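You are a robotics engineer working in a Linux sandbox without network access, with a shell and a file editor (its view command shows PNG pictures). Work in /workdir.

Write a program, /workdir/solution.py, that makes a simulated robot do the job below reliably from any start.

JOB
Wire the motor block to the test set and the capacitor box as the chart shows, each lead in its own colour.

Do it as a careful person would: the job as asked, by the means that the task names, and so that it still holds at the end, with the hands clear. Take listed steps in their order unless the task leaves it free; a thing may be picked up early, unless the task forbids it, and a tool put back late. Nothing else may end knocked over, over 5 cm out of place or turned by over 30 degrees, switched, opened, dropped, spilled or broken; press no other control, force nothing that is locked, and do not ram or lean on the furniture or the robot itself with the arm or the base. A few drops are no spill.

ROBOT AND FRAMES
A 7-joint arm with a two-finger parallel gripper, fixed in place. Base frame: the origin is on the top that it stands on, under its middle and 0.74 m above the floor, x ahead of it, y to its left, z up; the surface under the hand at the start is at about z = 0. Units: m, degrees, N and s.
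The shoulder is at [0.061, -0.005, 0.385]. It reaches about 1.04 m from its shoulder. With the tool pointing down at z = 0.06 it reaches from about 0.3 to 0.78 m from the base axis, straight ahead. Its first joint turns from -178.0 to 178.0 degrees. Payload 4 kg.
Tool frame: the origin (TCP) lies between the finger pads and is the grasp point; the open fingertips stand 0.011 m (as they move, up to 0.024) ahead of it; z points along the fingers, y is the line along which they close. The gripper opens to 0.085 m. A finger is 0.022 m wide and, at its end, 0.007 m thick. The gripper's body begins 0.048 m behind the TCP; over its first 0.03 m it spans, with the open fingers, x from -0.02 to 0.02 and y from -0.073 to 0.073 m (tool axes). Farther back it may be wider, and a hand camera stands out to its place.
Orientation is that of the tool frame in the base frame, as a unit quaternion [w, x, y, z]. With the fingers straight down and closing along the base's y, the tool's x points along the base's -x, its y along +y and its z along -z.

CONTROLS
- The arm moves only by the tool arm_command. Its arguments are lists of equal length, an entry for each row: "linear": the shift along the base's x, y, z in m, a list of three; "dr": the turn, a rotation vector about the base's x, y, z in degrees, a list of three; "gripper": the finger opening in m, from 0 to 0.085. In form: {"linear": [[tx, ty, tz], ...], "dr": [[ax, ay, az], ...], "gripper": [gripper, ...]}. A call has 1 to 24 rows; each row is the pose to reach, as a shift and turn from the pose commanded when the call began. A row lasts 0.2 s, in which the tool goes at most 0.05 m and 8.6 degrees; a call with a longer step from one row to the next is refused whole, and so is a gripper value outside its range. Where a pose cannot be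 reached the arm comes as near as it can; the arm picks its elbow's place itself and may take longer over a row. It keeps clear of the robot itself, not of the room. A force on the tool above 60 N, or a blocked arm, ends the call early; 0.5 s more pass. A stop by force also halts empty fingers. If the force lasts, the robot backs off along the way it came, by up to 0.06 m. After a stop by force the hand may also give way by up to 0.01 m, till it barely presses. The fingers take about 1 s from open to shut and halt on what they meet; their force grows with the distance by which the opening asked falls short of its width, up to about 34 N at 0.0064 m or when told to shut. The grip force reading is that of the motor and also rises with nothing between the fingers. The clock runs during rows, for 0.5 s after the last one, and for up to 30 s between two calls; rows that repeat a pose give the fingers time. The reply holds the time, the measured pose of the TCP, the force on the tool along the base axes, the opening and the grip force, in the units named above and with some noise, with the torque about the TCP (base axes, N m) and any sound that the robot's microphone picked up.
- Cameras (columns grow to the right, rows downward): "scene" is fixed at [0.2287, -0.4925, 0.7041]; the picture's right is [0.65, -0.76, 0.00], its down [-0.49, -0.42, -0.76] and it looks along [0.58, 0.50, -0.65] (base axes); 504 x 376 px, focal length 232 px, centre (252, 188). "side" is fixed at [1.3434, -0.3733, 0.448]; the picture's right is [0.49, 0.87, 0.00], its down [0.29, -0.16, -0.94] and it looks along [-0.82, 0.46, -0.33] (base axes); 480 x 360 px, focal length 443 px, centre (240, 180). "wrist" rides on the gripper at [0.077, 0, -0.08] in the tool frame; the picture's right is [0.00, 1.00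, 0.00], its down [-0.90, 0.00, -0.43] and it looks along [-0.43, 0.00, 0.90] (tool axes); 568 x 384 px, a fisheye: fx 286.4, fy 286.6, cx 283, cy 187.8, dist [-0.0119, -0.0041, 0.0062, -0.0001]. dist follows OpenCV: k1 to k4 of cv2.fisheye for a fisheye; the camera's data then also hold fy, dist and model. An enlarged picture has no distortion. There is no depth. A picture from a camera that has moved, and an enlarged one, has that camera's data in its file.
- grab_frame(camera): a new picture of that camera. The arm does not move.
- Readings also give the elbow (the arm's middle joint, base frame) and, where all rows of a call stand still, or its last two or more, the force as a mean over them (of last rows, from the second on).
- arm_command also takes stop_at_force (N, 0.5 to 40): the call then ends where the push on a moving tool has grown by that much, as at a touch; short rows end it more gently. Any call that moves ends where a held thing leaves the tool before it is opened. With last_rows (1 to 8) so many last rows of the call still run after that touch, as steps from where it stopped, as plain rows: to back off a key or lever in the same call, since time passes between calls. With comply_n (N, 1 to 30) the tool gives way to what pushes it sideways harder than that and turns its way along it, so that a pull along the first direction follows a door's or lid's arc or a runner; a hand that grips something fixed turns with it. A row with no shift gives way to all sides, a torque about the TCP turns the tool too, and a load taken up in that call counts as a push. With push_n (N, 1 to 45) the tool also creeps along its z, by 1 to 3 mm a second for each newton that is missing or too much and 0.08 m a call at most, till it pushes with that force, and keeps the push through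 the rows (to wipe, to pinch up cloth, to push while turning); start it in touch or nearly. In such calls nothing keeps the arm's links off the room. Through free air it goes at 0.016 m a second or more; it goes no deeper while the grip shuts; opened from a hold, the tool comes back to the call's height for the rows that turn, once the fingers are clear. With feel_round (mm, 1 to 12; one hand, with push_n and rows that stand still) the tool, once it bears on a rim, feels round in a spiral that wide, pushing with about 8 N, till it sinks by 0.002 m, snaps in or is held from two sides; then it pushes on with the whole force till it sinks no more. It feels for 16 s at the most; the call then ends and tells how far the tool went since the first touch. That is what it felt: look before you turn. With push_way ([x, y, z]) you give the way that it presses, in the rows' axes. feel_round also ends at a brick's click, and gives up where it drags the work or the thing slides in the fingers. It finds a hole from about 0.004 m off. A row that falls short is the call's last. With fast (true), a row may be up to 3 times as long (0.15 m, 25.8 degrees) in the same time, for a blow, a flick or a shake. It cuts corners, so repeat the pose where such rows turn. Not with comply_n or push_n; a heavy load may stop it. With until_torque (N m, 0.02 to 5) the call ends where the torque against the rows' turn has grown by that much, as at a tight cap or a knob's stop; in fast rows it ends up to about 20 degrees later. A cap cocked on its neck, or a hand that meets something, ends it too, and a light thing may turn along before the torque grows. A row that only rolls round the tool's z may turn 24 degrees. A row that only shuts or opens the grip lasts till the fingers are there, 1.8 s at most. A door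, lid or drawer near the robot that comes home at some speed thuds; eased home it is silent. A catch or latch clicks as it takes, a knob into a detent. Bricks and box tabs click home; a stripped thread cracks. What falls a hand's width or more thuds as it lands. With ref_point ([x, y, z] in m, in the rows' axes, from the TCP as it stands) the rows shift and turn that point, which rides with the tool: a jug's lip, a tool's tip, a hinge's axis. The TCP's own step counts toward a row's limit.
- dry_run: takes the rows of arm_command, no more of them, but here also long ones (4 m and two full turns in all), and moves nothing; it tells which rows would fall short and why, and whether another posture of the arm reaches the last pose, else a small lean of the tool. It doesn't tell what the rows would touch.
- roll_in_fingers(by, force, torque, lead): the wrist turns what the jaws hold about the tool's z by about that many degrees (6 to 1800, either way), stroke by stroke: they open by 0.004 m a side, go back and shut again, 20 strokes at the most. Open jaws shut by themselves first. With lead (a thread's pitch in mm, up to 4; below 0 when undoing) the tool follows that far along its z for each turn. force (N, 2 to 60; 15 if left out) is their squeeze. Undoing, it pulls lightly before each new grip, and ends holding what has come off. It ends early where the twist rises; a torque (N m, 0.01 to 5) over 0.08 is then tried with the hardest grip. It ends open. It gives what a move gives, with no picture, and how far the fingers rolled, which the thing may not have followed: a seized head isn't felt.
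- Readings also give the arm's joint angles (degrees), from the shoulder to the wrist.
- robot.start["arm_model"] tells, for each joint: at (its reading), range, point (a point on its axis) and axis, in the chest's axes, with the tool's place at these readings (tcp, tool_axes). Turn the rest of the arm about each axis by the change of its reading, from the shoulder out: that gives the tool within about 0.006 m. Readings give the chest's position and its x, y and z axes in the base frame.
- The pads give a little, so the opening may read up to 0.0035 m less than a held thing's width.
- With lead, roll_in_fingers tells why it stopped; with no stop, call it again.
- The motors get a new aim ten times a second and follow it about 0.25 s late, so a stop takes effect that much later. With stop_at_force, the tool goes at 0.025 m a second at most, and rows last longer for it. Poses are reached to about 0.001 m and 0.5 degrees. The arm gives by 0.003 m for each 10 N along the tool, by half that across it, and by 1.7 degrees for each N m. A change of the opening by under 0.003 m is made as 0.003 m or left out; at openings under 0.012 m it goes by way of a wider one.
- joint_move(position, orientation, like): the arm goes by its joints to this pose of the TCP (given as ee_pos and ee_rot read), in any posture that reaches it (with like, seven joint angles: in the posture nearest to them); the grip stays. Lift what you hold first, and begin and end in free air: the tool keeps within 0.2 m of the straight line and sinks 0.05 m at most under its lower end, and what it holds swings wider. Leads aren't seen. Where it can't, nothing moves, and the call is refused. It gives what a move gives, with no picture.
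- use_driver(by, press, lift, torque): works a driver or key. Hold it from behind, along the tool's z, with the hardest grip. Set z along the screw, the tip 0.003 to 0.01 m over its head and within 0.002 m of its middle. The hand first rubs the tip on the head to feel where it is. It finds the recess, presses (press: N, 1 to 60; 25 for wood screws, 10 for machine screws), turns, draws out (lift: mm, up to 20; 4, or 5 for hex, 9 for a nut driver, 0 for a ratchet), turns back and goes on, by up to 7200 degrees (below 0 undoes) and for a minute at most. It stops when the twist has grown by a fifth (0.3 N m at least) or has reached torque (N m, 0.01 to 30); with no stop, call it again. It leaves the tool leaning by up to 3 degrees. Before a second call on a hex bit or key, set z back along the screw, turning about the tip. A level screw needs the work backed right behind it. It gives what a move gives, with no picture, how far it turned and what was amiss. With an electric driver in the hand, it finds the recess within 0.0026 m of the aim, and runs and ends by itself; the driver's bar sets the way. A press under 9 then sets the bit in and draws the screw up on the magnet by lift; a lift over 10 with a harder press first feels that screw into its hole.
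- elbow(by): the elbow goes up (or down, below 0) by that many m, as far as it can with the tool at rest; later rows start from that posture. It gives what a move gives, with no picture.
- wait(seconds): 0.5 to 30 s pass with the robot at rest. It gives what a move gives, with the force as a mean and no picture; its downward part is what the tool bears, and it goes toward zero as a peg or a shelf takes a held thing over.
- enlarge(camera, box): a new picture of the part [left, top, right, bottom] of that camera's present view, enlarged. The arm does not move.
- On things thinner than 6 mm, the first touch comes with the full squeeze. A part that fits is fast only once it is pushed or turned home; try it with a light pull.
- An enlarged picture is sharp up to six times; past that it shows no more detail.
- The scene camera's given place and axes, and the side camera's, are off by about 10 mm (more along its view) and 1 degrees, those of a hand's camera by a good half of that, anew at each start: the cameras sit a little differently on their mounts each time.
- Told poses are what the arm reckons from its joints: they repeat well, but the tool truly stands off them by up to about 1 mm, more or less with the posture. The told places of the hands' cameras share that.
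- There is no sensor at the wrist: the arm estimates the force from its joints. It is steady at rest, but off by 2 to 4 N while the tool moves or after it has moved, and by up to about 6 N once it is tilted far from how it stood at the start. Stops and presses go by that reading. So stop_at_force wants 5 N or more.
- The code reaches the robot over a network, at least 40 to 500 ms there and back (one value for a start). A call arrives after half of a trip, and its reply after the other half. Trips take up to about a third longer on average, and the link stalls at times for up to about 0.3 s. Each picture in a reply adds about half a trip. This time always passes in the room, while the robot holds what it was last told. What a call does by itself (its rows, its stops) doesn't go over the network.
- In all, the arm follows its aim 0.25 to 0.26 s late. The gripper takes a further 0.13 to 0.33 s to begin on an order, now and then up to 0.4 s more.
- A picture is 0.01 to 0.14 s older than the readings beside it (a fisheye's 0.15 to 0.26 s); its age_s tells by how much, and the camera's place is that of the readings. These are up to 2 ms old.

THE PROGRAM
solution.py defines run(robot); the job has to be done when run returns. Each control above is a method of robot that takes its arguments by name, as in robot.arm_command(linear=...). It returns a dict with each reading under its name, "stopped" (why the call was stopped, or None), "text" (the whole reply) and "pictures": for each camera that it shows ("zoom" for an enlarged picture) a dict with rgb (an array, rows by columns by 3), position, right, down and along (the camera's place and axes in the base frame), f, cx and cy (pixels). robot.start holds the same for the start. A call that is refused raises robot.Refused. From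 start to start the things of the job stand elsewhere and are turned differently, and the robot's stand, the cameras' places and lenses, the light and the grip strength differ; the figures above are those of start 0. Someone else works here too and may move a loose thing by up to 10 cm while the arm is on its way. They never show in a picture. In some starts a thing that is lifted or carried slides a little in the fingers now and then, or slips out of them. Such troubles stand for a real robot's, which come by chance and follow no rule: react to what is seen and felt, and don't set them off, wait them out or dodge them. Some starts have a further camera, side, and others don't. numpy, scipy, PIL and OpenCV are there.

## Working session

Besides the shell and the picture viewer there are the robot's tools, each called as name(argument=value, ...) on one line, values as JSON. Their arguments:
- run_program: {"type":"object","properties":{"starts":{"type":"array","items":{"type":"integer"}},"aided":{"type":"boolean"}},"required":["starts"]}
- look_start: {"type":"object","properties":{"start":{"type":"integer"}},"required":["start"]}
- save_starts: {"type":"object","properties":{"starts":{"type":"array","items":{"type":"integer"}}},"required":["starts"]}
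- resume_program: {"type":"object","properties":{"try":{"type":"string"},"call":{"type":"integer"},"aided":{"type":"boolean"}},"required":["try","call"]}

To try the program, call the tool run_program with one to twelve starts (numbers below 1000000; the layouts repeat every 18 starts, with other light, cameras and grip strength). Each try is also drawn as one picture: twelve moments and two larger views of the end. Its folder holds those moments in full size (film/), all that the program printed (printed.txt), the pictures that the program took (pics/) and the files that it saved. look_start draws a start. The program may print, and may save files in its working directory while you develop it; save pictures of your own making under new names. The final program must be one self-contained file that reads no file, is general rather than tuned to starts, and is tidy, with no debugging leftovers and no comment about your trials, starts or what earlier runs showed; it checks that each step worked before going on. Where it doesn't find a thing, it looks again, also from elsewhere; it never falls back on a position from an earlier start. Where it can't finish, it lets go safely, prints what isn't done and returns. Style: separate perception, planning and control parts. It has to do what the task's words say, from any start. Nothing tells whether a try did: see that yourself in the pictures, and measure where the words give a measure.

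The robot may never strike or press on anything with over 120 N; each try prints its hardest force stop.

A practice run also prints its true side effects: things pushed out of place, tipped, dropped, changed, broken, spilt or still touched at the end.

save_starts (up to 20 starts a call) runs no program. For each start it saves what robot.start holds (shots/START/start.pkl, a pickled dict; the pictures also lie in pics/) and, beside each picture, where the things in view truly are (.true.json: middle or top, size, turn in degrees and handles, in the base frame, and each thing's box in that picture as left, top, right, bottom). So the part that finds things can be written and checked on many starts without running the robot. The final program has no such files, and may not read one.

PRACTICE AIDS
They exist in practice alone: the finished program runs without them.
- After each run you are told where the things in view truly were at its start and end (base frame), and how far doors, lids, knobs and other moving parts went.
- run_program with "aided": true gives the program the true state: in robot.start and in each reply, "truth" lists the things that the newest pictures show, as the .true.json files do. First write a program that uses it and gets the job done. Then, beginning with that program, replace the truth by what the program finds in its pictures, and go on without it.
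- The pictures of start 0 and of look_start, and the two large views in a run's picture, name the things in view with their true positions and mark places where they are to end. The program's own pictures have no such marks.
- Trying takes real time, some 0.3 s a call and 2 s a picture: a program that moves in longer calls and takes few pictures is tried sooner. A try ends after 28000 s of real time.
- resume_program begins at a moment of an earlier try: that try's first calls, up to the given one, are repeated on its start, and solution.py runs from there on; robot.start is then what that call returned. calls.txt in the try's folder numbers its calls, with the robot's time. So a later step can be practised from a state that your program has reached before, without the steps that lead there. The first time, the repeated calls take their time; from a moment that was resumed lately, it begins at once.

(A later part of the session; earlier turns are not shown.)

```bash
cd /workdir && cat src/70_job.py
```

```text
# ======================================================================
# Control: handling plugs and cables
# ======================================================================

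TOUCH_FORCE, SNAG_FORCE, FEEL_FORCE, MAX_PUSH = 6.0, 12.0, 12.0, 48.0
ENTERED = 0.0125  # a plug that is less short of home than this has its pin in the socket


class Setback(Exception):
    """A step did not work; the leads have to be looked over again."""


class Hand:
    """The single actions. Each checks its outcome and raises Setback if it failed."""

    def __init__(self, arm, bench):
        self.arm, self.bench = arm, bench
        self.posture = None
        self.taken_from = None
        self.heights = [-0.001]  # how far above their sockets held plugs seemed when they were in them

    def go(self, pose, opening):
        self.arm.opening = opening
        if not self.arm.follow(self.bench.route(self.arm.aim, pose, opening), settle=2):
            raise Setback("the hand did not get there")

    def can_go(self, poses, opening):
        return self.arm.can_follow(self.bench.route(self.arm.aim, poses[0], opening) + poses[1:])

    def unwind(self, pose):
        """Goes to a pose above the bench, and back into the usual posture if the arm has left it."""
        arm, bench = self.arm, self.bench
        arm.opening = WIDE_OPENING
        arrived = arm.follow(bench.route(arm.aim, pose, arm.opening), settle=2)
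        if not arrived or self.posture is None or np.abs(arm.joints - self.posture).max() > 30:
            arm.repose(*pose, home_posture(np.sign(bench.inward[1])))
            arm.move(*pose, settle=2)
            self.posture = arm.joints
        arm.resync()

    def survey(self, sway):
        """A plan of the whole bench from three places above it; `sway` shifts these."""
        arm, bench, views = self.arm, self.bench, []
        ahead = bench.right * np.sign(bench.right[0])
        foot = bench.origin - ahead * (bench.origin @ ahead)
        for station, span in ((0.49, (0.33, 0.66)), (0.70, (0.57, 0.98)), (0.28, (0.03, 0.42))):
            pose = viewpoint(foot + (station + sway) * ahead - 0.21 * bench.inward, 0.34, bench.yaw, 102)
            if views:
                self.go(pose, WIDE_OPENING)
            else:
                self.unwind(pose)
            views.append(arm.look([foot + a * ahead - out * bench.inward for a, out in product(span, (-0.03, 0.28))]))
        plan = Plan(views, [foot + a * ahead - out * bench.inward for a, out in product((0, 1.02), (-0.04, 0.33))],
                    BODY_WIDTH / 2)
        plan.labels[bench.out(plan.points) < 0.001] = BARE
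        return plan

    def inspect(self, guess, grip):
        """Two close views from above a plug; its pose and a plan of what is round it."""
        arm, bench, views = self.arm, self.bench, []
        over, axes = grip_route(guess, grip)[0]
        beside = max(((over + side * axes[:, 1], axes) for side in (-0.05, 0.05)),
                     key=lambda pose: min(bench.room([pose], WIDE_OPENING), 0.02) + 0.01 * in_reach([pose]))
        self.go(beside, WIDE_OPENING)
        views.append(arm.look(around(guess.middle, 0.05)))
        arm.opening = 0.04
        arm.move(over, axes, step=0.02, settle=3)
        views.append(arm.look(around(guess.middle, 0.05)))
        plug = plug_in_stereo(views, guess)
        if plug is None:
            raise Setback("the plug is not where it was seen")
        note("inspect", bench.local(plug.front) * 1000, "yaw", wrap(yaw_of(plug.way) - bench.yaw), "pitch", plug.pitch, "roll", np.degrees(plug.axes[2, 1]), plug.score)
        return plug, Plan(views[1:], around(plug.middle, 0.05), plug.middle[2])

    def come_down(self, poses, opening, deeper=0.0):
        """Follows a descent, gently at the last; how far the fingers stayed from its end."""
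        arm, (position, axes) = self.arm, poses[-1]
        arm.grip(opening)
        arm.follow(poses[:-1], step=0.015)
        arm.move(position - deeper * UP, axes, step=0.005, settle=1, stop_at_force=TOUCH_FORCE)
        note("  down", (arm.position - position) * 1000, arm.force)
        return np.linalg.norm(arm.position - position)

    def take(self, plug, poses):
        """Comes down on a plug and grips it; its pose in the tool's frame."""
        arm = self.arm
        if self.come_down(poses, PLUG_OPENING) > 0.003:
            raise Setback("something is in the way of the fingers")
        arm.grip(0.0)
        if abs(arm.gap - BODY_WIDTH) > 0.002:
            arm.grip(PLUG_OPENING)
            raise Setback("the fingers did not shut on the plug alone")
        return squared(in_hand(plug, *arm.pose))

    def let_go(self, opening, rise):
        self.arm.grip(opening)
        self.taken_from = None
        self.arm.shift(rise * UP, step=0.02)

    def carry(self, poses):
        """Takes what is in the fingers along, stopping if its cable catches."""
        if not self.arm.follow(poses, step=0.02, swing=6, settle=2, stop_at_force=SNAG_FORCE):
            raise Setback("the lead did not come along")

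    def line_up(self, held, socket):
        """Looks at the held plug and the socket together; the plug in the tool's frame and its pose when home."""
        arm, bench = self.arm, self.bench
        guess, home = in_room(held, *arm.pose), bench.seated(socket)
        view = arm.look(around(guess.at(-0.01), 0.038))
        plug = plug_in_fingers(view, guess)
        if plug is None or abs(arm.gap - BODY_WIDTH) > 0.002 or not 32 < level_tilt(in_hand(plug, *arm.pose)) < 62:
            raise Setback("the plug has slipped in the fingers")
        collar = collar_near(view, home.front, bench.inward)
        aside = (collar[0] - home.front) @ bench.right if collar else 0.0
        note("  collar", collar and (collar[0] - home.front) @ bench.frame * 1000)
        home.front = home.front + aside * bench.right + np.median(self.heights) * UP
        return in_hand(plug, *arm.pose), home

    def short_of(self, held, home):
        return (home.front - in_room(held, *self.arm.pose).front) @ self.bench.inward

    def enter(self, held, home):
        """Slides the pin into the socket's mouth, feeling round for it if need be; true if it is in."""
        arm, inward = self.arm, self.bench.inward
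        position, axes = pose_for(held, home)
        arm.follow([(position - (PIN_LENGTH + 0.004) * inward, axes)] * 3 + [(position - 0.007 * inward, axes)],
                   step=0.003, settle=2)
        note("enter off", (arm.position - position) @ self.bench.frame * 1000, arm.force)
        if self.short_of(held, home) > ENTERED:
            arm.relax()
            arm.shift(np.zeros(3), settle=10, push_n=FEEL_FORCE, push_way=inward.tolist(), feel_round=6)
            arm.aim = arm.pose
            note("FELT short", (arm.position - position) @ self.bench.frame * 1000, arm.force)
        return self.short_of(held, home) < ENTERED

    def press_home(self, held, home):
        """Pushes harder step by step, giving way sideways, then lets go; true if the plug snapped in."""
        arm, inward, snapped = self.arm, self.bench.inward, "snap" in self.arm.reading["text"]
        for _ in range(14):
            push = -arm.force @ inward
            if snapped or push > MAX_PUSH or self.short_of(held, home) < -0.003:
                break
            aside = arm.force + push * inward
            aside -= np.clip(aside, -2, 2)
            went = arm.shift(0.005 * inward + np.clip(0.0005 * aside, -0.003, 0.003), step=0.004, settle=2)
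            snapped = "snap" in arm.reading["text"]
            if not went:
                break
        note("pressed off", (arm.position - pose_for(held, home)[0]) @ self.bench.frame * 1000, "push", push, arm.force, snapped)
        arm.relax()
        note("  relaxed off", (arm.position - pose_for(held, home)[0]) @ self.bench.frame * 1000, arm.force)
        return snapped

    def plug_in(self, plug, socket, floor):
        """Takes a loose plug and pushes it into its socket; true if it snapped in."""
        arm, bench = self.arm, self.bench
        poses = grip_route(plug, floor=floor)
        held = self.take(plug, poses)
        self.taken_from = poses
        route = carry_route(bench, arm.aim, held, bench.ready(socket))
        if route is None:
            raise Setback("there is no way to the socket")
        self.carry(route)
        for _ in range(2):
            held, home = self.line_up(held, socket)
            if self.enter(held, home):
                break
            arm.shift(-0.015 * bench.inward, step=0.005)
            arm.move(*pose_for(held, bench.ready(socket)), step=0.01, settle=2)
        else:
            raise Setback("the pin did not find its socket")
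        snapped = self.press_home(held, home)
        if snapped:
            self.heights.append((in_room(held, *arm.pose).front - bench.sockets[socket])[2])
        self.let_go(0.026, 0.06)
        return snapped

    def push_again(self, plug, socket):
        """Grips a plug that stands in its socket and pushes it home; true if it snapped in."""
        arm, home = self.arm, self.bench.seated(socket)
        plug, _ = self.inspect(plug, SOCKET_GRIP)
        held = self.take(plug, grip_route(plug, SOCKET_GRIP))
        home.front = home.front + (plug.at(PIN_LENGTH / 2) - home.front) * UP
        position, axes = pose_for(held, home)
        arm.move(position - self.short_of(held, home) * self.bench.inward, axes, step=0.003, swing=3, settle=2)
        snapped = self.press_home(held, home)
        self.let_go(0.026, 0.06)
        return snapped

    def drag(self, colour, pinch, route):
        """Pinches a cable where a close view shows it, and takes it along a route."""
        arm, bench = self.arm, self.bench
        note("pinch", bench.local(pinch.point), "run", pinch.run, "yaw", wrap(pinch.yaw - bench.yaw), "way", wrap(yaw_of(pinch.way) - bench.yaw), pinch.tilt, "to", bench.local(route[-1][0]), wrap(yaw_of(route[-1][1][:, 0]) - bench.yaw))
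        self.go(pinch.descent()[0], 0.03)
        close = Plan([arm.look(around(pinch.point, 0.04))], around(pinch.point, 0.04), CABLE_RADIUS)
        offset = min((cable_spine(close, colour)[0] - pinch.point) * [1, 1, 0], key=np.linalg.norm, default=None)
        if offset is None or np.linalg.norm(offset) > 0.02:
            raise Setback("the cable is not where it was seen")
        pinch.point = pinch.point + offset - (offset @ pinch.way) * pinch.way
        if not pinch.is_free(close, colour) or bench.room(pinch.descent(), CABLE_OPENING) < 0.001:
            raise Setback("the cable does not lie free")
        self.come_down(pinch.descent(), CABLE_OPENING, deeper=0.001)
        arm.grip(0.0)
        if not 0.001 < arm.gap < 0.009:
            arm.grip(PLUG_OPENING)
            raise Setback("the fingers missed the cable")
        self.carry(route)
        self.let_go(CABLE_OPENING, HOVER)

    def give_up(self):
        """Lays down whatever is in the fingers, a plug where it was taken from, and lifts the hand."""
        arm, bench = self.arm, self.bench
        arm.relax()
        if arm.opening == 0.0 and arm.gap > 0.001:
            position, axes = arm.aim
            if self.taken_from:
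                clear = position - max(0.0, 0.1 - bench.out(position)) * bench.inward
                arm.follow([(clear, axes), *bench.route((clear, axes), self.taken_from[0], PLUG_OPENING)],
                           step=0.02, swing=6, stop_at_force=SNAG_FORCE)
            arm.shift(min(0.0, 0.005 - (arm.position + arm.axes @ HEEL)[2]) * UP, step=0.02, stop_at_force=TOUCH_FORCE)
        arm.grip(max(arm.opening, 0.026))
        self.taken_from = None
        rises = [descent(*arm.aim, slant)[::-1] for slant in (0.0, SLANT)]
        arm.follow(max(rises, key=lambda poses: min(bench.room(poses, arm.opening), 0.004)), step=0.02)


# ======================================================================
# Control: the job
# ======================================================================

HOME_TOLERANCE = 0.0035
MAX_ROUNDS, MAX_PUSHES = 30, 4


class Wirer:
    """Deals with one end at a time, looking the whole bench over before each."""

    def __init__(self, arm, bench):
        self.hand, self.bench = Hand(arm, bench), bench
        self.effort, self.misses, self.pushes = Counter(), Counter(), Counter()
        self.snapped, self.home = set(), set()
        self.pinched = []

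    def take_stock(self, plan):
        """Notes which sockets hold a plug and which of these are home; the other plugs by socket.

        A plug is home if it looks so, and has snapped in or withstood a second push.
        """
        bench = self.bench
        plugs = {socket: plug_in_socket(plan.views, bench.seated(socket)) for socket in range(len(bench.sockets))}
        bench.filled = {socket for socket, plug in plugs.items() if plug}
        deep = {socket for socket in bench.filled
                if (bench.sockets[socket] - plugs[socket].front) @ bench.inward < HOME_TOLERANCE}
        note("stock", {k: (round(float((bench.sockets[k] - plugs[k].front) @ bench.inward * 1000), 1), round(float(plugs[k].score), 2)) for k in sorted(bench.filled)})
        self.snapped &= bench.filled
        self.home = {socket for socket in deep if socket in self.snapped or self.pushes[socket]}
        return {socket: plugs[socket] for socket in bench.filled - self.home if self.pushes[socket] < MAX_PUSHES}

    def is_feasible(self, plug, socket, from_here):
        """Whether a plug can be taken as it lies and carried to its socket."""
        if not can_take(self.bench, plug):
            return False
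        poses = grip_route(plug)
        route = carry_route(self.bench, poses[-1], squared(in_hand(plug, *poses[-1])), self.bench.ready(socket))
        return route is not None and (not from_here or self.hand.can_go(poses + route, PLUG_OPENING))

    def serve(self, plan, end):
        """Plugs an end in if it can be taken as it lies, else draws it into the open."""
        hand, socket = self.hand, end.socket
        self.effort[socket] += 1
        if end.seen and self.misses[socket] < 2 and self.is_feasible(end.plug, socket, from_here=True):
            self.misses[socket] += 1
            plug, close = hand.inspect(end.plug, BENCH_GRIP)
            blocked, hemmed = clutter(close, plug)
            note("  blocked, hemmed", blocked, hemmed)
            if not blocked and self.is_feasible(plug, socket, from_here=False):
                self.pushes[socket] = 0
                if hand.plug_in(plug, socket, floor=0.0045 if hemmed else 0.002):
                    self.snapped.add(socket)
                return
        self.misses[socket] = 0
        haul_first = not end.seen or self.effort[socket] % 4 == 0
        for pinch, route in drags(self.bench, plan, end, self.pinched, haul_first):
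            if hand.can_go(pinch.descent() + route, CABLE_OPENING):
                self.pinched.append(pinch.point)
                return hand.drag(end.plug.colour, pinch, route)
        note("NO DRAG")

    def step(self, number):
        """Looks the bench over and does the next thing; false when nothing is left to do."""
        plan = self.hand.survey(0.015 * (number % 3 - 1))
        unsure = self.take_stock(plan)
        end = None if unsure else next_end(self.bench, plan, self.effort)
        note_plan(plan, self, end, number)
        if unsure:
            socket = min(unsure)
            self.pushes[socket] += 1
            if self.hand.push_again(unsure[socket], socket):
                self.snapped.add(socket)
        elif end:
            self.serve(plan, end)
        return bool(unsure) or len(self.bench.filled) < len(self.bench.sockets)

    def wire(self):
        for number in range(MAX_ROUNDS):
            try:
                if not self.step(number):
                    break
            except Setback as setback:
                note("SETBACK", setback)
                self.hand.give_up()
        missing = [f"socket {socket + 1} ({COLOURS[colour]})" for socket, colour in enumerate(self.bench.wanted)
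                   if socket not in self.home]
        if missing:
            raise Unfinished("no plug is home in " + ", ".join(missing))


def run(robot):
    arm = Arm(robot)
    try:
        bench = Bench(locate_sockets(arm))
        bench.wanted = study_chart(arm, bench)
        Wirer(arm, bench).wire()
        print("All ten plugs are home.")
    except Unfinished as reason:
        print(f"Not done: {reason}.")
```

```bash
cd /workdir && cat src/15_colours.py src/20_sockets.py src/25_chart.py src/30_leads.py; cat dev/u8.py
```

```text
# ======================================================================
# Perception: colours
# ======================================================================

COLOURS = ("red", "brown", "yellow", "green", "blue")
HUES = np.exp(1j * np.radians([1, 18, 47, 132, 221]))
BARE, UNSEEN = -1, -2


def white_of(rgb):
    """The colour cast, from the light and nearly neutral parts of a picture."""
    pixels = rgb.reshape(-1, 3).astype(float)
    pixels = pixels[(pixels.max(1) < 250) & (pixels.min(1) >= 0.72 * pixels.max(1))]
    white = np.median(pixels[pixels[:, 1] >= np.percentile(pixels[:, 1], 60)], axis=0) + 1
    return white / white.mean()


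def chroma_of(view):
    """Each pixel's hue and colourfulness as a complex number, and its brightness."""
    rgb = cv2.GaussianBlur(view.rgb / view.white, (0, 0), 0.6)
    return rgb @ np.exp(2j * np.pi * np.arange(3) / 3), rgb.max(2)


@lru_cache(maxsize=4)
def labels_of(view):
    """Each pixel's lead colour, or BARE. Blurred edges take the hue of what they border."""
    chroma, brightness = chroma_of(view)
    saturation = np.abs(chroma) / (brightness + 20)
    core = ndimage.gaussian_filter(chroma * saturation ** 2, 1.2)
    labels = np.argmax((core[..., None] / HUES).real, axis=-1)
    labels[saturation < 0.27] = BARE
    for colour in range(len(COLOURS)):
        own = labels == colour
        full = own & (np.abs(chroma) > 0.42 * ndimage.maximum_filter(np.abs(chroma) * own, 7))
        labels[own & ~ndimage.binary_opening(full, np.ones((2, 2)))] = BARE
    return labels


# ======================================================================
# Perception: sockets and chart
# ======================================================================

COLLAR_RADIUS = 0.008
BOXES = ([0, 1, 2, 3], [4, 5, 6, 7], [8, 9])


def steepest(profiles):
    """For each row, the fractional index and the size of its largest value."""
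    rows = np.arange(len(profiles))
    k = profiles[:, 1:-1].argmax(1) + 1
    before, peak, after = profiles[rows, k - 1], profiles[rows, k], profiles[rows, k + 1]
    return k + np.clip(0.5 * (before - after) / np.minimum(before - 2 * peak + after, -1e-9), -1, 1), peak


def trace_collar(view, grey, centre, radius, inward, span=0.3):
    """Fits a socket's round collar on an upright face, from a close guess.

    Gives its centre and radius, or None where there is no clean circle.
    """
    basis = np.array([np.cross(inward, UP), UP])
    angles = np.linspace(0, 2 * np.pi, 72, endpoint=False)
    spokes = np.c_[np.cos(angles), np.sin(angles)]
    for width in (span, 0.2):
        steps = radius * np.linspace(1 - width, 1 + width, 41)
        values = view.sample(centre + (spokes[:, None] * steps[:, None]) @ basis, grey)
        contrast = np.median(values[:, -1] - values[:, 0])
        if abs(contrast) < 12:
            return None
        index, _ = steepest(np.sign(contrast) * ndimage.gaussian_filter1d(values, 2.0, axis=1, order=1))
        edge = spokes * np.interp(index, np.arange(len(steps)), steps)[:, None]
        good = np.ones(len(edge), bool)
        for _ in range(5):
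            shift, fitted, _ = fit_circle(edge[good])
            misses = np.abs(np.linalg.norm(edge - shift, axis=1) - fitted)
            good = misses < max(2.5 * np.median(misses), 0.01 * fitted)
        centre, radius = centre + shift @ basis, fitted
    return (centre, radius) if np.percentile(misses, 70) < 0.035 * radius else None


def collar_near(view, socket, inward):
    """The collar of a known socket in a steep view, as (centre, radius) on its face, or None."""
    grey = view.grey()
    for rise in (0.0, 0.003, -0.003, 0.006, -0.006):
        collar = trace_collar(view, grey, socket + rise * UP, COLLAR_RADIUS, inward)
        if collar and abs(collar[1] / COLLAR_RADIUS - 1) < 0.08:
            return collar
    return None


def find_collars(view, point, inward):
    """All even discs with a dark hole, as (centre, radius) on the upright plane through point."""
    grey = view.grey()
    basis = np.array([np.cross(inward, UP), UP])
    angles = np.linspace(0, 2 * np.pi, 24, endpoint=False)
    spokes = np.c_[np.cos(angles), np.sin(angles)] @ basis
    found = []
    for level in np.geomspace(30, 200, 18):
        contours, _ = cv2.findContours((grey > level).astype(np.uint8), cv2.RETR_LIST, cv2.CHAIN_APPROX_NONE)
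        for contour in contours:
            if not 28 < len(contour) < 500:
                continue
            outline = (view.on_plane(contour[:, 0], point, inward) - point) @ basis.T
            middle, radius, misses = fit_circle(outline)
            if misses.std() > 0.11 * radius or np.linalg.norm(outline.mean(0) - middle) > 0.2 * radius:
                continue
            centre = point + middle @ basis
            if any(np.linalg.norm(centre - c) < r and radius < 1.4 * r for c, r in found):
                continue
            collar = trace_collar(view, grey, centre, radius, inward)
            if collar is None:
                continue
            centre, radius = collar
            hole, disc, face = view.sample(centre + radius * np.array([0.08, 0.68, 1.35])[:, None, None] * spokes, grey)
            contrast = abs(disc.mean() - face.mean())
            if max(disc.std(), face.std()) < 0.25 * contrast and hole.mean() < max(disc.mean(), face.mean()) - 0.4 * contrast:
                found = [(c, r) for c, r in found if np.linalg.norm(centre - c) > radius] + [collar]
    return found


def socket_row(collars, inward):
    """The largest level row of like collars, from left to right."""
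    best = []
    for centre, radius in collars:
        row = []
        for c, r in collars:
            level = abs(c[2] - centre[2]) < radius + 0.03 * np.linalg.norm(c - centre)
            if level and 0.8 < r / radius < 1.25 and all(np.linalg.norm(c - d) > 2 * r for d, _ in row):
                row.append((c, r))
        best = max(best, row, key=len)
    return sorted(best, key=lambda collar: collar[0] @ np.cross(inward, UP))


def adjust(sightings, sockets):
    """Solves for the hand camera's mount and the sockets' places together.

    A sighting is a picture with a dict from socket number to pixel. The sockets lie near one level line.
    """
    def off_rays(picture, mount, points, pixels):
        view = View(picture, mount)
        off = np.cross(points - view.position, view.rays(pixels))
        off /= np.linalg.norm(points.mean(0) - picture["position"])
        return np.r_[(off - off.mean(0)).ravel() / 0.0004, off.mean(0) / 0.002]

    def misses(values):
        mount, places = values[:6], values[6:].reshape(-1, 3)
        rows = [mount[:3] / 0.01, mount[3:], (places - sockets).ravel() / 0.05]
        rows += [off_rays(picture, mount, places[list(seen)], list(seen.values())) for picture, seen in sightings]
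        rows.append(np.cross(places - places.mean(0), unit((places[-1] - places[0]) * [1, 1, 0])).ravel() / 0.001)
        return np.concatenate(rows)

    scale = np.r_[[0.001] * 3, [0.2] * 3, [0.001] * sockets.size]
    fit = least_squares(misses, np.r_[np.zeros(6), sockets.ravel()], x_scale=scale, loss="soft_l1", max_nfev=30)
    note("adjust", fit.cost, fit.x[:6], "\n", fit.x[6:].reshape(-1, 3).T)
    return fit.x[:6], fit.x[6:].reshape(-1, 3)


def read_chart(view):
    """The colours of the chart's row of ten dots from left to right, or None."""
    labels, dots = labels_of(view), []
    spokes = np.array([heading(angle)[:2] for angle in range(0, 360, 15)])
    for colour in range(len(COLOURS)):
        depth = ndimage.gaussian_filter(ndimage.distance_transform_edt(labels == colour), 0.8)
        peaks, count = ndimage.label((depth == ndimage.maximum_filter(depth, 9)) & (depth > 2) & (depth < 15))
        for spot in np.rint(ndimage.center_of_mass(peaks > 0, peaks, range(1, count + 1))).astype(int):
            radius = depth[tuple(spot)]
            ring = ndimage.map_coordinates(labels, (spot + (1.6 * radius + 2) * spokes).T, order=0, cval=UNSEEN)
            if np.mean(ring == BARE) > 0.82:
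                dots.append((spot[1], spot[0], radius, colour))
    dots, rows = np.array(sorted(dots)), []
    for first, last in combinations(dots, 2):
        along = unit(last[:2] - first[:2])
        offsets = dots[:, :2] - first[:2]
        row = dots[(np.abs(offsets @ [-along[1], along[0]]) < 0.8 * dots[:, 2])
                   & (dots[:, 0] >= first[0]) & (dots[:, 0] <= last[0])]
        if along[0] > 0.7 and sorted(row[:, 3]) == sorted(2 * list(range(len(COLOURS)))):
            rows.append(row)
    return max(rows, key=lambda row: row[:, 2].sum())[:, 3].astype(int).tolist() if rows else None


# ======================================================================
# Perception: leads and plugs
# ======================================================================

PIN_LENGTH, BODY_LENGTH, BODY_WIDTH, BODY_ROUNDING = 0.016, 0.030, 0.013, 0.003
BOOT_LENGTH, BOOT_RADII, CABLE_RADIUS, CABLE_LENGTH = 0.011, (0.0041, 0.0029), 0.002, 0.46


@dataclass
class Plug:
    """`front` is where the pin leaves the body; the first axis runs along the pin."""
    colour: int
    front: np.ndarray
    axes: np.ndarray
    score: float = 1.0

    @property
    def way(self):
        return self.axes[:, 0]

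    @property
    def middle(self):
        return self.at(-BODY_LENGTH / 2)

    @property
    def pitch(self):
        return float(np.degrees(np.arcsin(self.way[2])))

    def at(self, along):
        return self.front + np.multiply.outer(along, self.way)


class Plan:
    """The lead colours on a level patch, as seen from above; a cell is a millimetre."""
    CELL = 0.001

    def __init__(self, views, corners, height):
        self.views = views
        self.origin = np.r_[np.min(corners, axis=0)[:2], height]
        shape = np.ceil(np.ptp(corners, axis=0)[:2] / self.CELL).astype(int)
        self.points = self.point(np.moveaxis(np.indices(shape), 0, -1))
        self.labels, nearest = np.full(shape, UNSEEN), np.full(shape, np.inf)
        for view in views:
            distance = np.linalg.norm(self.points - view.position, axis=-1)
            better = view.shows(self.points) & (distance < nearest)
            columns, rows = np.rint(view.pixels(self.points[better])).astype(int).T
            self.labels[better], nearest[better] = labels_of(view)[rows, columns], distance[better]

    def point(self, cells):
        return self.origin + self.CELL * np.asarray(cells) @ np.eye(2, 3)

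    def near(self, point, reach):
        return Plan(self.views, around(point, reach), self.origin[2])

    def space_for(self, colour):
        """Each cell's distance from the other leads."""
        return ndimage.distance_transform_edt((self.labels < 0) | (self.labels == colour)) * self.CELL

    def read(self, points, layer=None, outside=UNSEEN):
        layer = self.labels if layer is None else layer
        cells = np.moveaxis((np.asarray(points) - self.origin)[..., :2] / self.CELL, -1, 0)
        return ndimage.map_coordinates(layer, cells, order=0, cval=outside)


def patch(along, aside):
    """All pairs of two lists of millimetres, as level offsets."""
    return np.array([[a, b, 0.0] for a in along for b in aside]) / 1000


def find_plugs(plan, colour, least=0.55):
    """Plugs of one colour, best first: a full body, free flanks, a boot behind and none in front."""
    own = plan.labels == colour
    value = np.where(own, 1.0, np.where(plan.labels == BARE, 0.0, 0.4))
    parts = [(patch(range(-13, 14, 2), (-5, -2, 2, 5)), 1.0), (patch(range(-12, 13, 3), (-8.5, 8.5)), -0.5),
             (patch((-18, -21, -24, -27), (-1, 1)), 0.3), (patch((17.5, 20, 23), (-4, -1, 1, 4)), -0.3),
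             (patch((-18, -21), (-6, 6)), -0.15)]
    offsets = np.vstack([points for points, _ in parts])
    weights = np.concatenate([np.full(len(points), weight / len(points)) for points, weight in parts])
    centres = plan.points[ndimage.uniform_filter(value, 11) > 0.72]
    frames = turn(np.outer(np.arange(0, 360, 4), UP))
    scores = np.array([plan.read(centres[:, None] + offsets @ axes.T, value, 0.4) @ weights - 0.3 for axes in frames])
    plugs = []
    while scores.size and scores.max() > least:
        best, cell = np.unravel_index(scores.argmax(), scores.shape)
        near = np.linalg.norm(centres - centres[cell], axis=1) < 0.012
        alike = frames[:, :, 0] @ frames[best, :, 0] > 0.9
        turns, cells = np.nonzero((scores > scores.max() - 0.04) & near & alike[:, None])
        axes = turn(yaw_of(frames[turns, :, 0].mean(0)) * UP)
        plugs.append(Plug(colour, centres[cells].mean(0) + BODY_LENGTH / 2 * axes[:, 0], axes, scores.max()))
        scores[:, np.all(np.abs((centres - centres[cell]) @ axes) < [0.025, 0.010, 1], axis=1)] = 0
    return plugs


def plug_shape():
    """Surface points of a plug's body and of its boot, each convex, in the plug's axes."""
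    lat, lon = np.meshgrid(np.radians(np.arange(-82.5, 90, 15)), np.radians(np.arange(7.5, 360, 15)))
    ball = np.stack([np.sin(lat), np.cos(lat) * np.cos(lon), np.cos(lat) * np.sin(lon)], -1).reshape(-1, 3)
    core = np.array([BODY_LENGTH, BODY_WIDTH, BODY_WIDTH]) / 2 - BODY_ROUNDING
    ring = np.c_[np.zeros(len(lon)), np.cos(lon[:, 0]), np.sin(lon[:, 0])]
    return (np.sign(ball) * core + BODY_ROUNDING * ball - [BODY_LENGTH / 2, 0, 0],
            np.vstack([ring * BOOT_RADII[0] - [BODY_LENGTH, 0, 0],
                       ring * BOOT_RADII[1] - [BODY_LENGTH + BOOT_LENGTH, 0, 0]]))


def plug_outline(view, plug, gripped=False):
    """Evenly spaced points of a plug's outline (in its axes), with their outward normals in the picture.

    The flanks of a gripped plug are left out, as the pads take on its colour.
    """
    points, normals = [], []
    for is_boot, shape in enumerate(plug_shape()):
        pixels = view.pixels(plug.front + shape @ plug.axes.T)
        hull = ConvexHull(pixels).vertices
        sides = pixels[np.roll(hull, -1)] - pixels[hull]
        run = np.r_[0, np.cumsum(np.linalg.norm(sides, axis=1))]
        place = np.interp(np.linspace(0, run[-1], 36 if is_boot else 100, endpoint=False), run, np.arange(len(run)))
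        side, share = place.astype(int), place[:, None] % 1
        point = shape[hull[side]] * (1 - share) + shape[np.roll(hull, -1)[side]] * share
        if is_boot:
            free = np.abs(point[:, 0] + BODY_LENGTH + BOOT_LENGTH / 2) < BOOT_LENGTH / 2 - 0.0015
        else:
            across = unit(np.cross(plug.way, plug.front - view.position)) @ plug.axes
            free = (point[:, 0] > -BODY_LENGTH / 2) | (np.abs(point @ across) > BOOT_RADII[0] + 0.0007)
            if gripped:
                free &= np.abs(point[:, 0] + BODY_LENGTH / 2) > BODY_LENGTH / 2 - 0.0012
        points.append(point[free])
        normals.append(unit(sides[side][free] @ [[0, -1], [1, 0]]))
    return np.vstack(points), np.vstack(normals)


def plug_edges(view, tint, plug, reach, gripped):
    """Seeks the colour's edge across a plug's expected outline; the points, normals and pixels found."""
    points, normals = plug_outline(view, plug, gripped)
    scale = view.focal[0] / ((plug.middle - view.position) @ view.axes[:, 2])
    steps = np.arange(-reach * scale - 2, reach * scale + 2, 0.5)
    expected = view.pixels(plug.front + points @ plug.axes.T)
    probes = (expected[:, None] + steps[:, None] * normals[:, None]).astype(np.float32)
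    values = cv2.remap(tint, probes[..., 0], probes[..., 1], cv2.INTER_LINEAR, borderMode=cv2.BORDER_REPLICATE)
    falls = -ndimage.gaussian_filter1d(values, 1.5, axis=1, order=1, mode="nearest")
    beyond = np.c_[values[:, 6:], np.repeat(values[:, -1:], 6, axis=1)]
    index, size = steepest(falls * (beyond < 0.45 * values.max(1, keepdims=True)))
    found = size > max(0.02 * np.median(values.max(1)), 0.5)
    pixels = expected + np.interp(index, np.arange(len(steps)), steps)[:, None] * normals
    return points[found], normals[found] / scale, pixels[found], len(points)


def fit_plug(views, guess, slack, gripped=False):
    """Fits the plug's outline in the views. `slack` tells how far the guess may be off, along and
    about each of its axes. The score is the share of the outline that was found in place."""
    tints = []
    for view in views:
        chroma = chroma_of(view)[0] / HUES[guess.colour]
        tints.append(np.maximum(chroma.real - 2.5 * np.maximum(np.abs(chroma.imag) - 8, 0), 0).astype(np.float32))

    def posed(change):
        axes = guess.axes @ turn(change[3:])
        return Plug(guess.colour, guess.middle + guess.axes @ change[:3] + BODY_LENGTH / 2 * axes[:, 0], axes)

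    def misses(change):
        plug = posed(change)
        return np.concatenate([((view.pixels(plug.front + points @ plug.axes.T) - pixels) * normals).sum(1)
                               for view, (points, normals, pixels, _) in zip(views, edges)])

    change = np.zeros(6)
    for reach in (0.004, 0.002, 0.001, 0.0006):
        edges = [plug_edges(view, tint, posed(change), reach, gripped) for view, tint in zip(views, tints)]
        change = least_squares(lambda c: np.r_[np.arctan(misses(c) * 4 / reach) * 2, c / slack], change,
                               x_scale=[0.001] * 3 + [2.0] * 3, max_nfev=15).x
    plug = posed(change)
    plug.score = np.sum(np.abs(misses(change)) < 0.0004) / sum(count for *_, count in edges)
    return plug


def nearest_plug(view, guess, within):
    """The plug of the guess's colour that a close view shows next to it, or None."""
    plan = Plan([view], around(guess.middle, within + 0.035), guess.middle[2])
    plugs = [plug for plug in find_plugs(plan, guess.colour, least=0.45)
             if np.linalg.norm(plug.middle - guess.middle) < within]
    return plugs[0] if plugs else None


def plug_in_stereo(views, guess):
    """The full pose of a plug from two close views, or None."""
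    plugs = [nearest_plug(view, guess, 0.03) for view in views]
    if plugs[-1] is None:
        return None
    rough = plugs[-1]
    if plugs[0] is not None:
        first, second = (plug.middle - view.position for plug, view in zip(plugs, views))
        shares, *_ = np.linalg.lstsq(np.c_[first, -second], views[1].position - views[0].position, rcond=None)
        rough.front = rough.front + second * (np.clip(shares[1], 0.7, 1.05) - 1)
    plug = fit_plug(views, rough, np.array([0.005, 0.005, 0.01, 20, 20, 8]))
    return plug if plug.score > 0.5 else None


def plug_in_fingers(view, guess):
    """The pose of a gripped plug, or None. It keeps the guess's pitch unless it has clearly turned."""
    rough = nearest_plug(view, guess, 0.015)
    guesses = [guess] + ([Plug(guess.colour, rough.front, guess.axes)] if rough else [])
    kept = max((fit_plug([view], plug, np.array([0.005, 0.001, 0.005, 0.01, 0.01, 2]), True) for plug in guesses),
               key=lambda plug: plug.score)
    turned = fit_plug([view], kept, np.array([0.005, 0.001, 0.005, 0.01, 10, 2]), True)
    for plug in (kept, turned): note("  fit", (plug.middle - guess.middle) @ guess.axes * 1000, "pitch", plug.pitch - guess.pitch, plug.score)
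    plug = turned if abs(turned.pitch - kept.pitch) > 6 else kept
    return plug if plug.score > 0.65 else None


def plug_in_socket(views, seated):
    """The plug that stands in a socket, home or not, or None. `seated` is its pose when home."""
    view = min(views, key=lambda view: np.linalg.norm(view.position - seated.middle))
    plan = Plan([view], around(seated.middle, 0.05), seated.front[2])
    plan.labels[(plan.points - seated.front) @ seated.way > 0] = BARE
    for plug in find_plugs(plan, seated.colour, least=0.4):
        short, aside, _ = (seated.front - plug.front) @ seated.axes
        if plug.way @ seated.way > 0.9 and abs(short) < PIN_LENGTH and abs(aside) < 0.006:
            return fit_plug([view], plug, np.array([0.005, 0.003, 1e-5, 20, 0.01, 5]))
    return None


def cable_spine(plan, colour):
    """Points a few millimetres apart along the middle of a lead, and its direction (either way) at each."""
    cloud = plan.points[plan.labels == colour]
    tree, taken, points, ways = cKDTree(cloud), np.zeros(len(cloud), bool), [], []
    for index, seed in enumerate(cloud):
        if taken[index]:
            continue
        middle = cloud[tree.query_ball_point(seed, 0.008)].mean(0)
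        piece = cloud[tree.query_ball_point(middle, 0.012)]
        taken[tree.query_ball_point(middle, 0.005)] = True
        if len(piece) > 25:
            points.append(middle)
            ways.append(np.linalg.svd(piece - piece.mean(0), full_matrices=False)[2][0])
    return np.reshape(points, (-1, 3)), np.reshape(ways, (-1, 3))


def run_from(source, points):
    """How far each point of a spine is from the source, along the lead and across its hidden parts."""
    nodes = np.vstack([source, points])
    gaps = np.linalg.norm((nodes[:, None] - nodes)[..., :2], axis=-1) + 1e-6
    allowed = gaps < 0.04
    allowed[0] = gaps[0] < gaps[0, 1:].min() + 0.005
    return dijkstra((gaps + 2 * np.maximum(gaps - 0.02, 0)) * allowed, indices=0)[1:]


exec(open('/workdir/dev/lib.py').read())
cal=pickle.load(open('/workdir/tmp/cal8.pkl','rb'))
pal = np.array([[40,40,230],[40,80,140],[40,220,240],[60,180,60],[230,100,40],[60,60,60],[150,150,150]], np.uint8)
exp=[]
def note(*a): exp.append(a)
fs=[]
for s in ([int(a) for a in sys.argv[1:]] or cal):
    run=f'008_start{s}'
    _,_,n=pickle.load(open(f'/workdir/runs/{run}/cal.pkl','rb')); m,S=cal[s]
    ps=[p for p in allP(run) if p['n']>n and p['rgb'].shape[0]==568]
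    w=white_of(ps[0]['rgb']); b=Bench(S); b.wanted=[1,4,3,0,2,3,1,4,0,2]
    plan=plan_of(b,[View(p,m,w) for p in ps[1:4]])
    im = np.ascontiguousarray(pal[plan.labels.T[::-1]]); px = lambda x: (int((x[0] - plan.origin[0]) * 1000), im.shape[0] - int((x[1] - plan.origin[1]) * 1000))
    for i, X in enumerate(S): cv2.circle(im, px(X + 0.008 * b.inward), 6, pal[b.wanted[i]].tolist(), 1)
    W=Wirer(None,b); t=time.time(); e0=next_end(b,plan,Counter()); print(s,'first',e0.socket,'%.1fs'%(time.time()-t))
    for c in range(5):
        for e in loose_ends(b,plan,c):
            if e.seen and W.is_feasible(e.plug,e.socket,False) and not clutter(plan.near(e.plug.middle,0.05),e.plug)[0]: continue
            t=time.time(); exp.clear(); d=next(drags(b,plan,e,[],not e.seen),None)
            print('  ',COLOURS[c],e.socket,e.seen,b.local(e.plug.front)[:2],round(wrap(yaw_of(e.plug.way)-b.yaw)),'->',d and (round(float(d[0].run),3),round(wrap(d[0].yaw-b.yaw)),d[0].tilt),exp and (exp[0][1][:2],round(exp[0][2])),'%.1fs'%(time.time()-t))
            cv2.circle(im,px(e.plug.middle),22,(255,255,255) if d else (255,0,255),1)
            if d:
                cv2.arrowedLine(im,px(d[0].point),px(d[1][-1][0]+d[1][-1][1]@HEEL),(255,255,255),1)
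                if exp: f=b.place(*exp[0][1]); cv2.line(im,px(f),px(f-0.04*heading(exp[0][2]+b.yaw)),(255,255,0),3)
    cv2.imwrite(f'tmp/L{s}.png',im); fs.append(f'tmp/L{s}.png')
os.system('python3 dev/mont.py 2 900 '+' '.join(fs))
```

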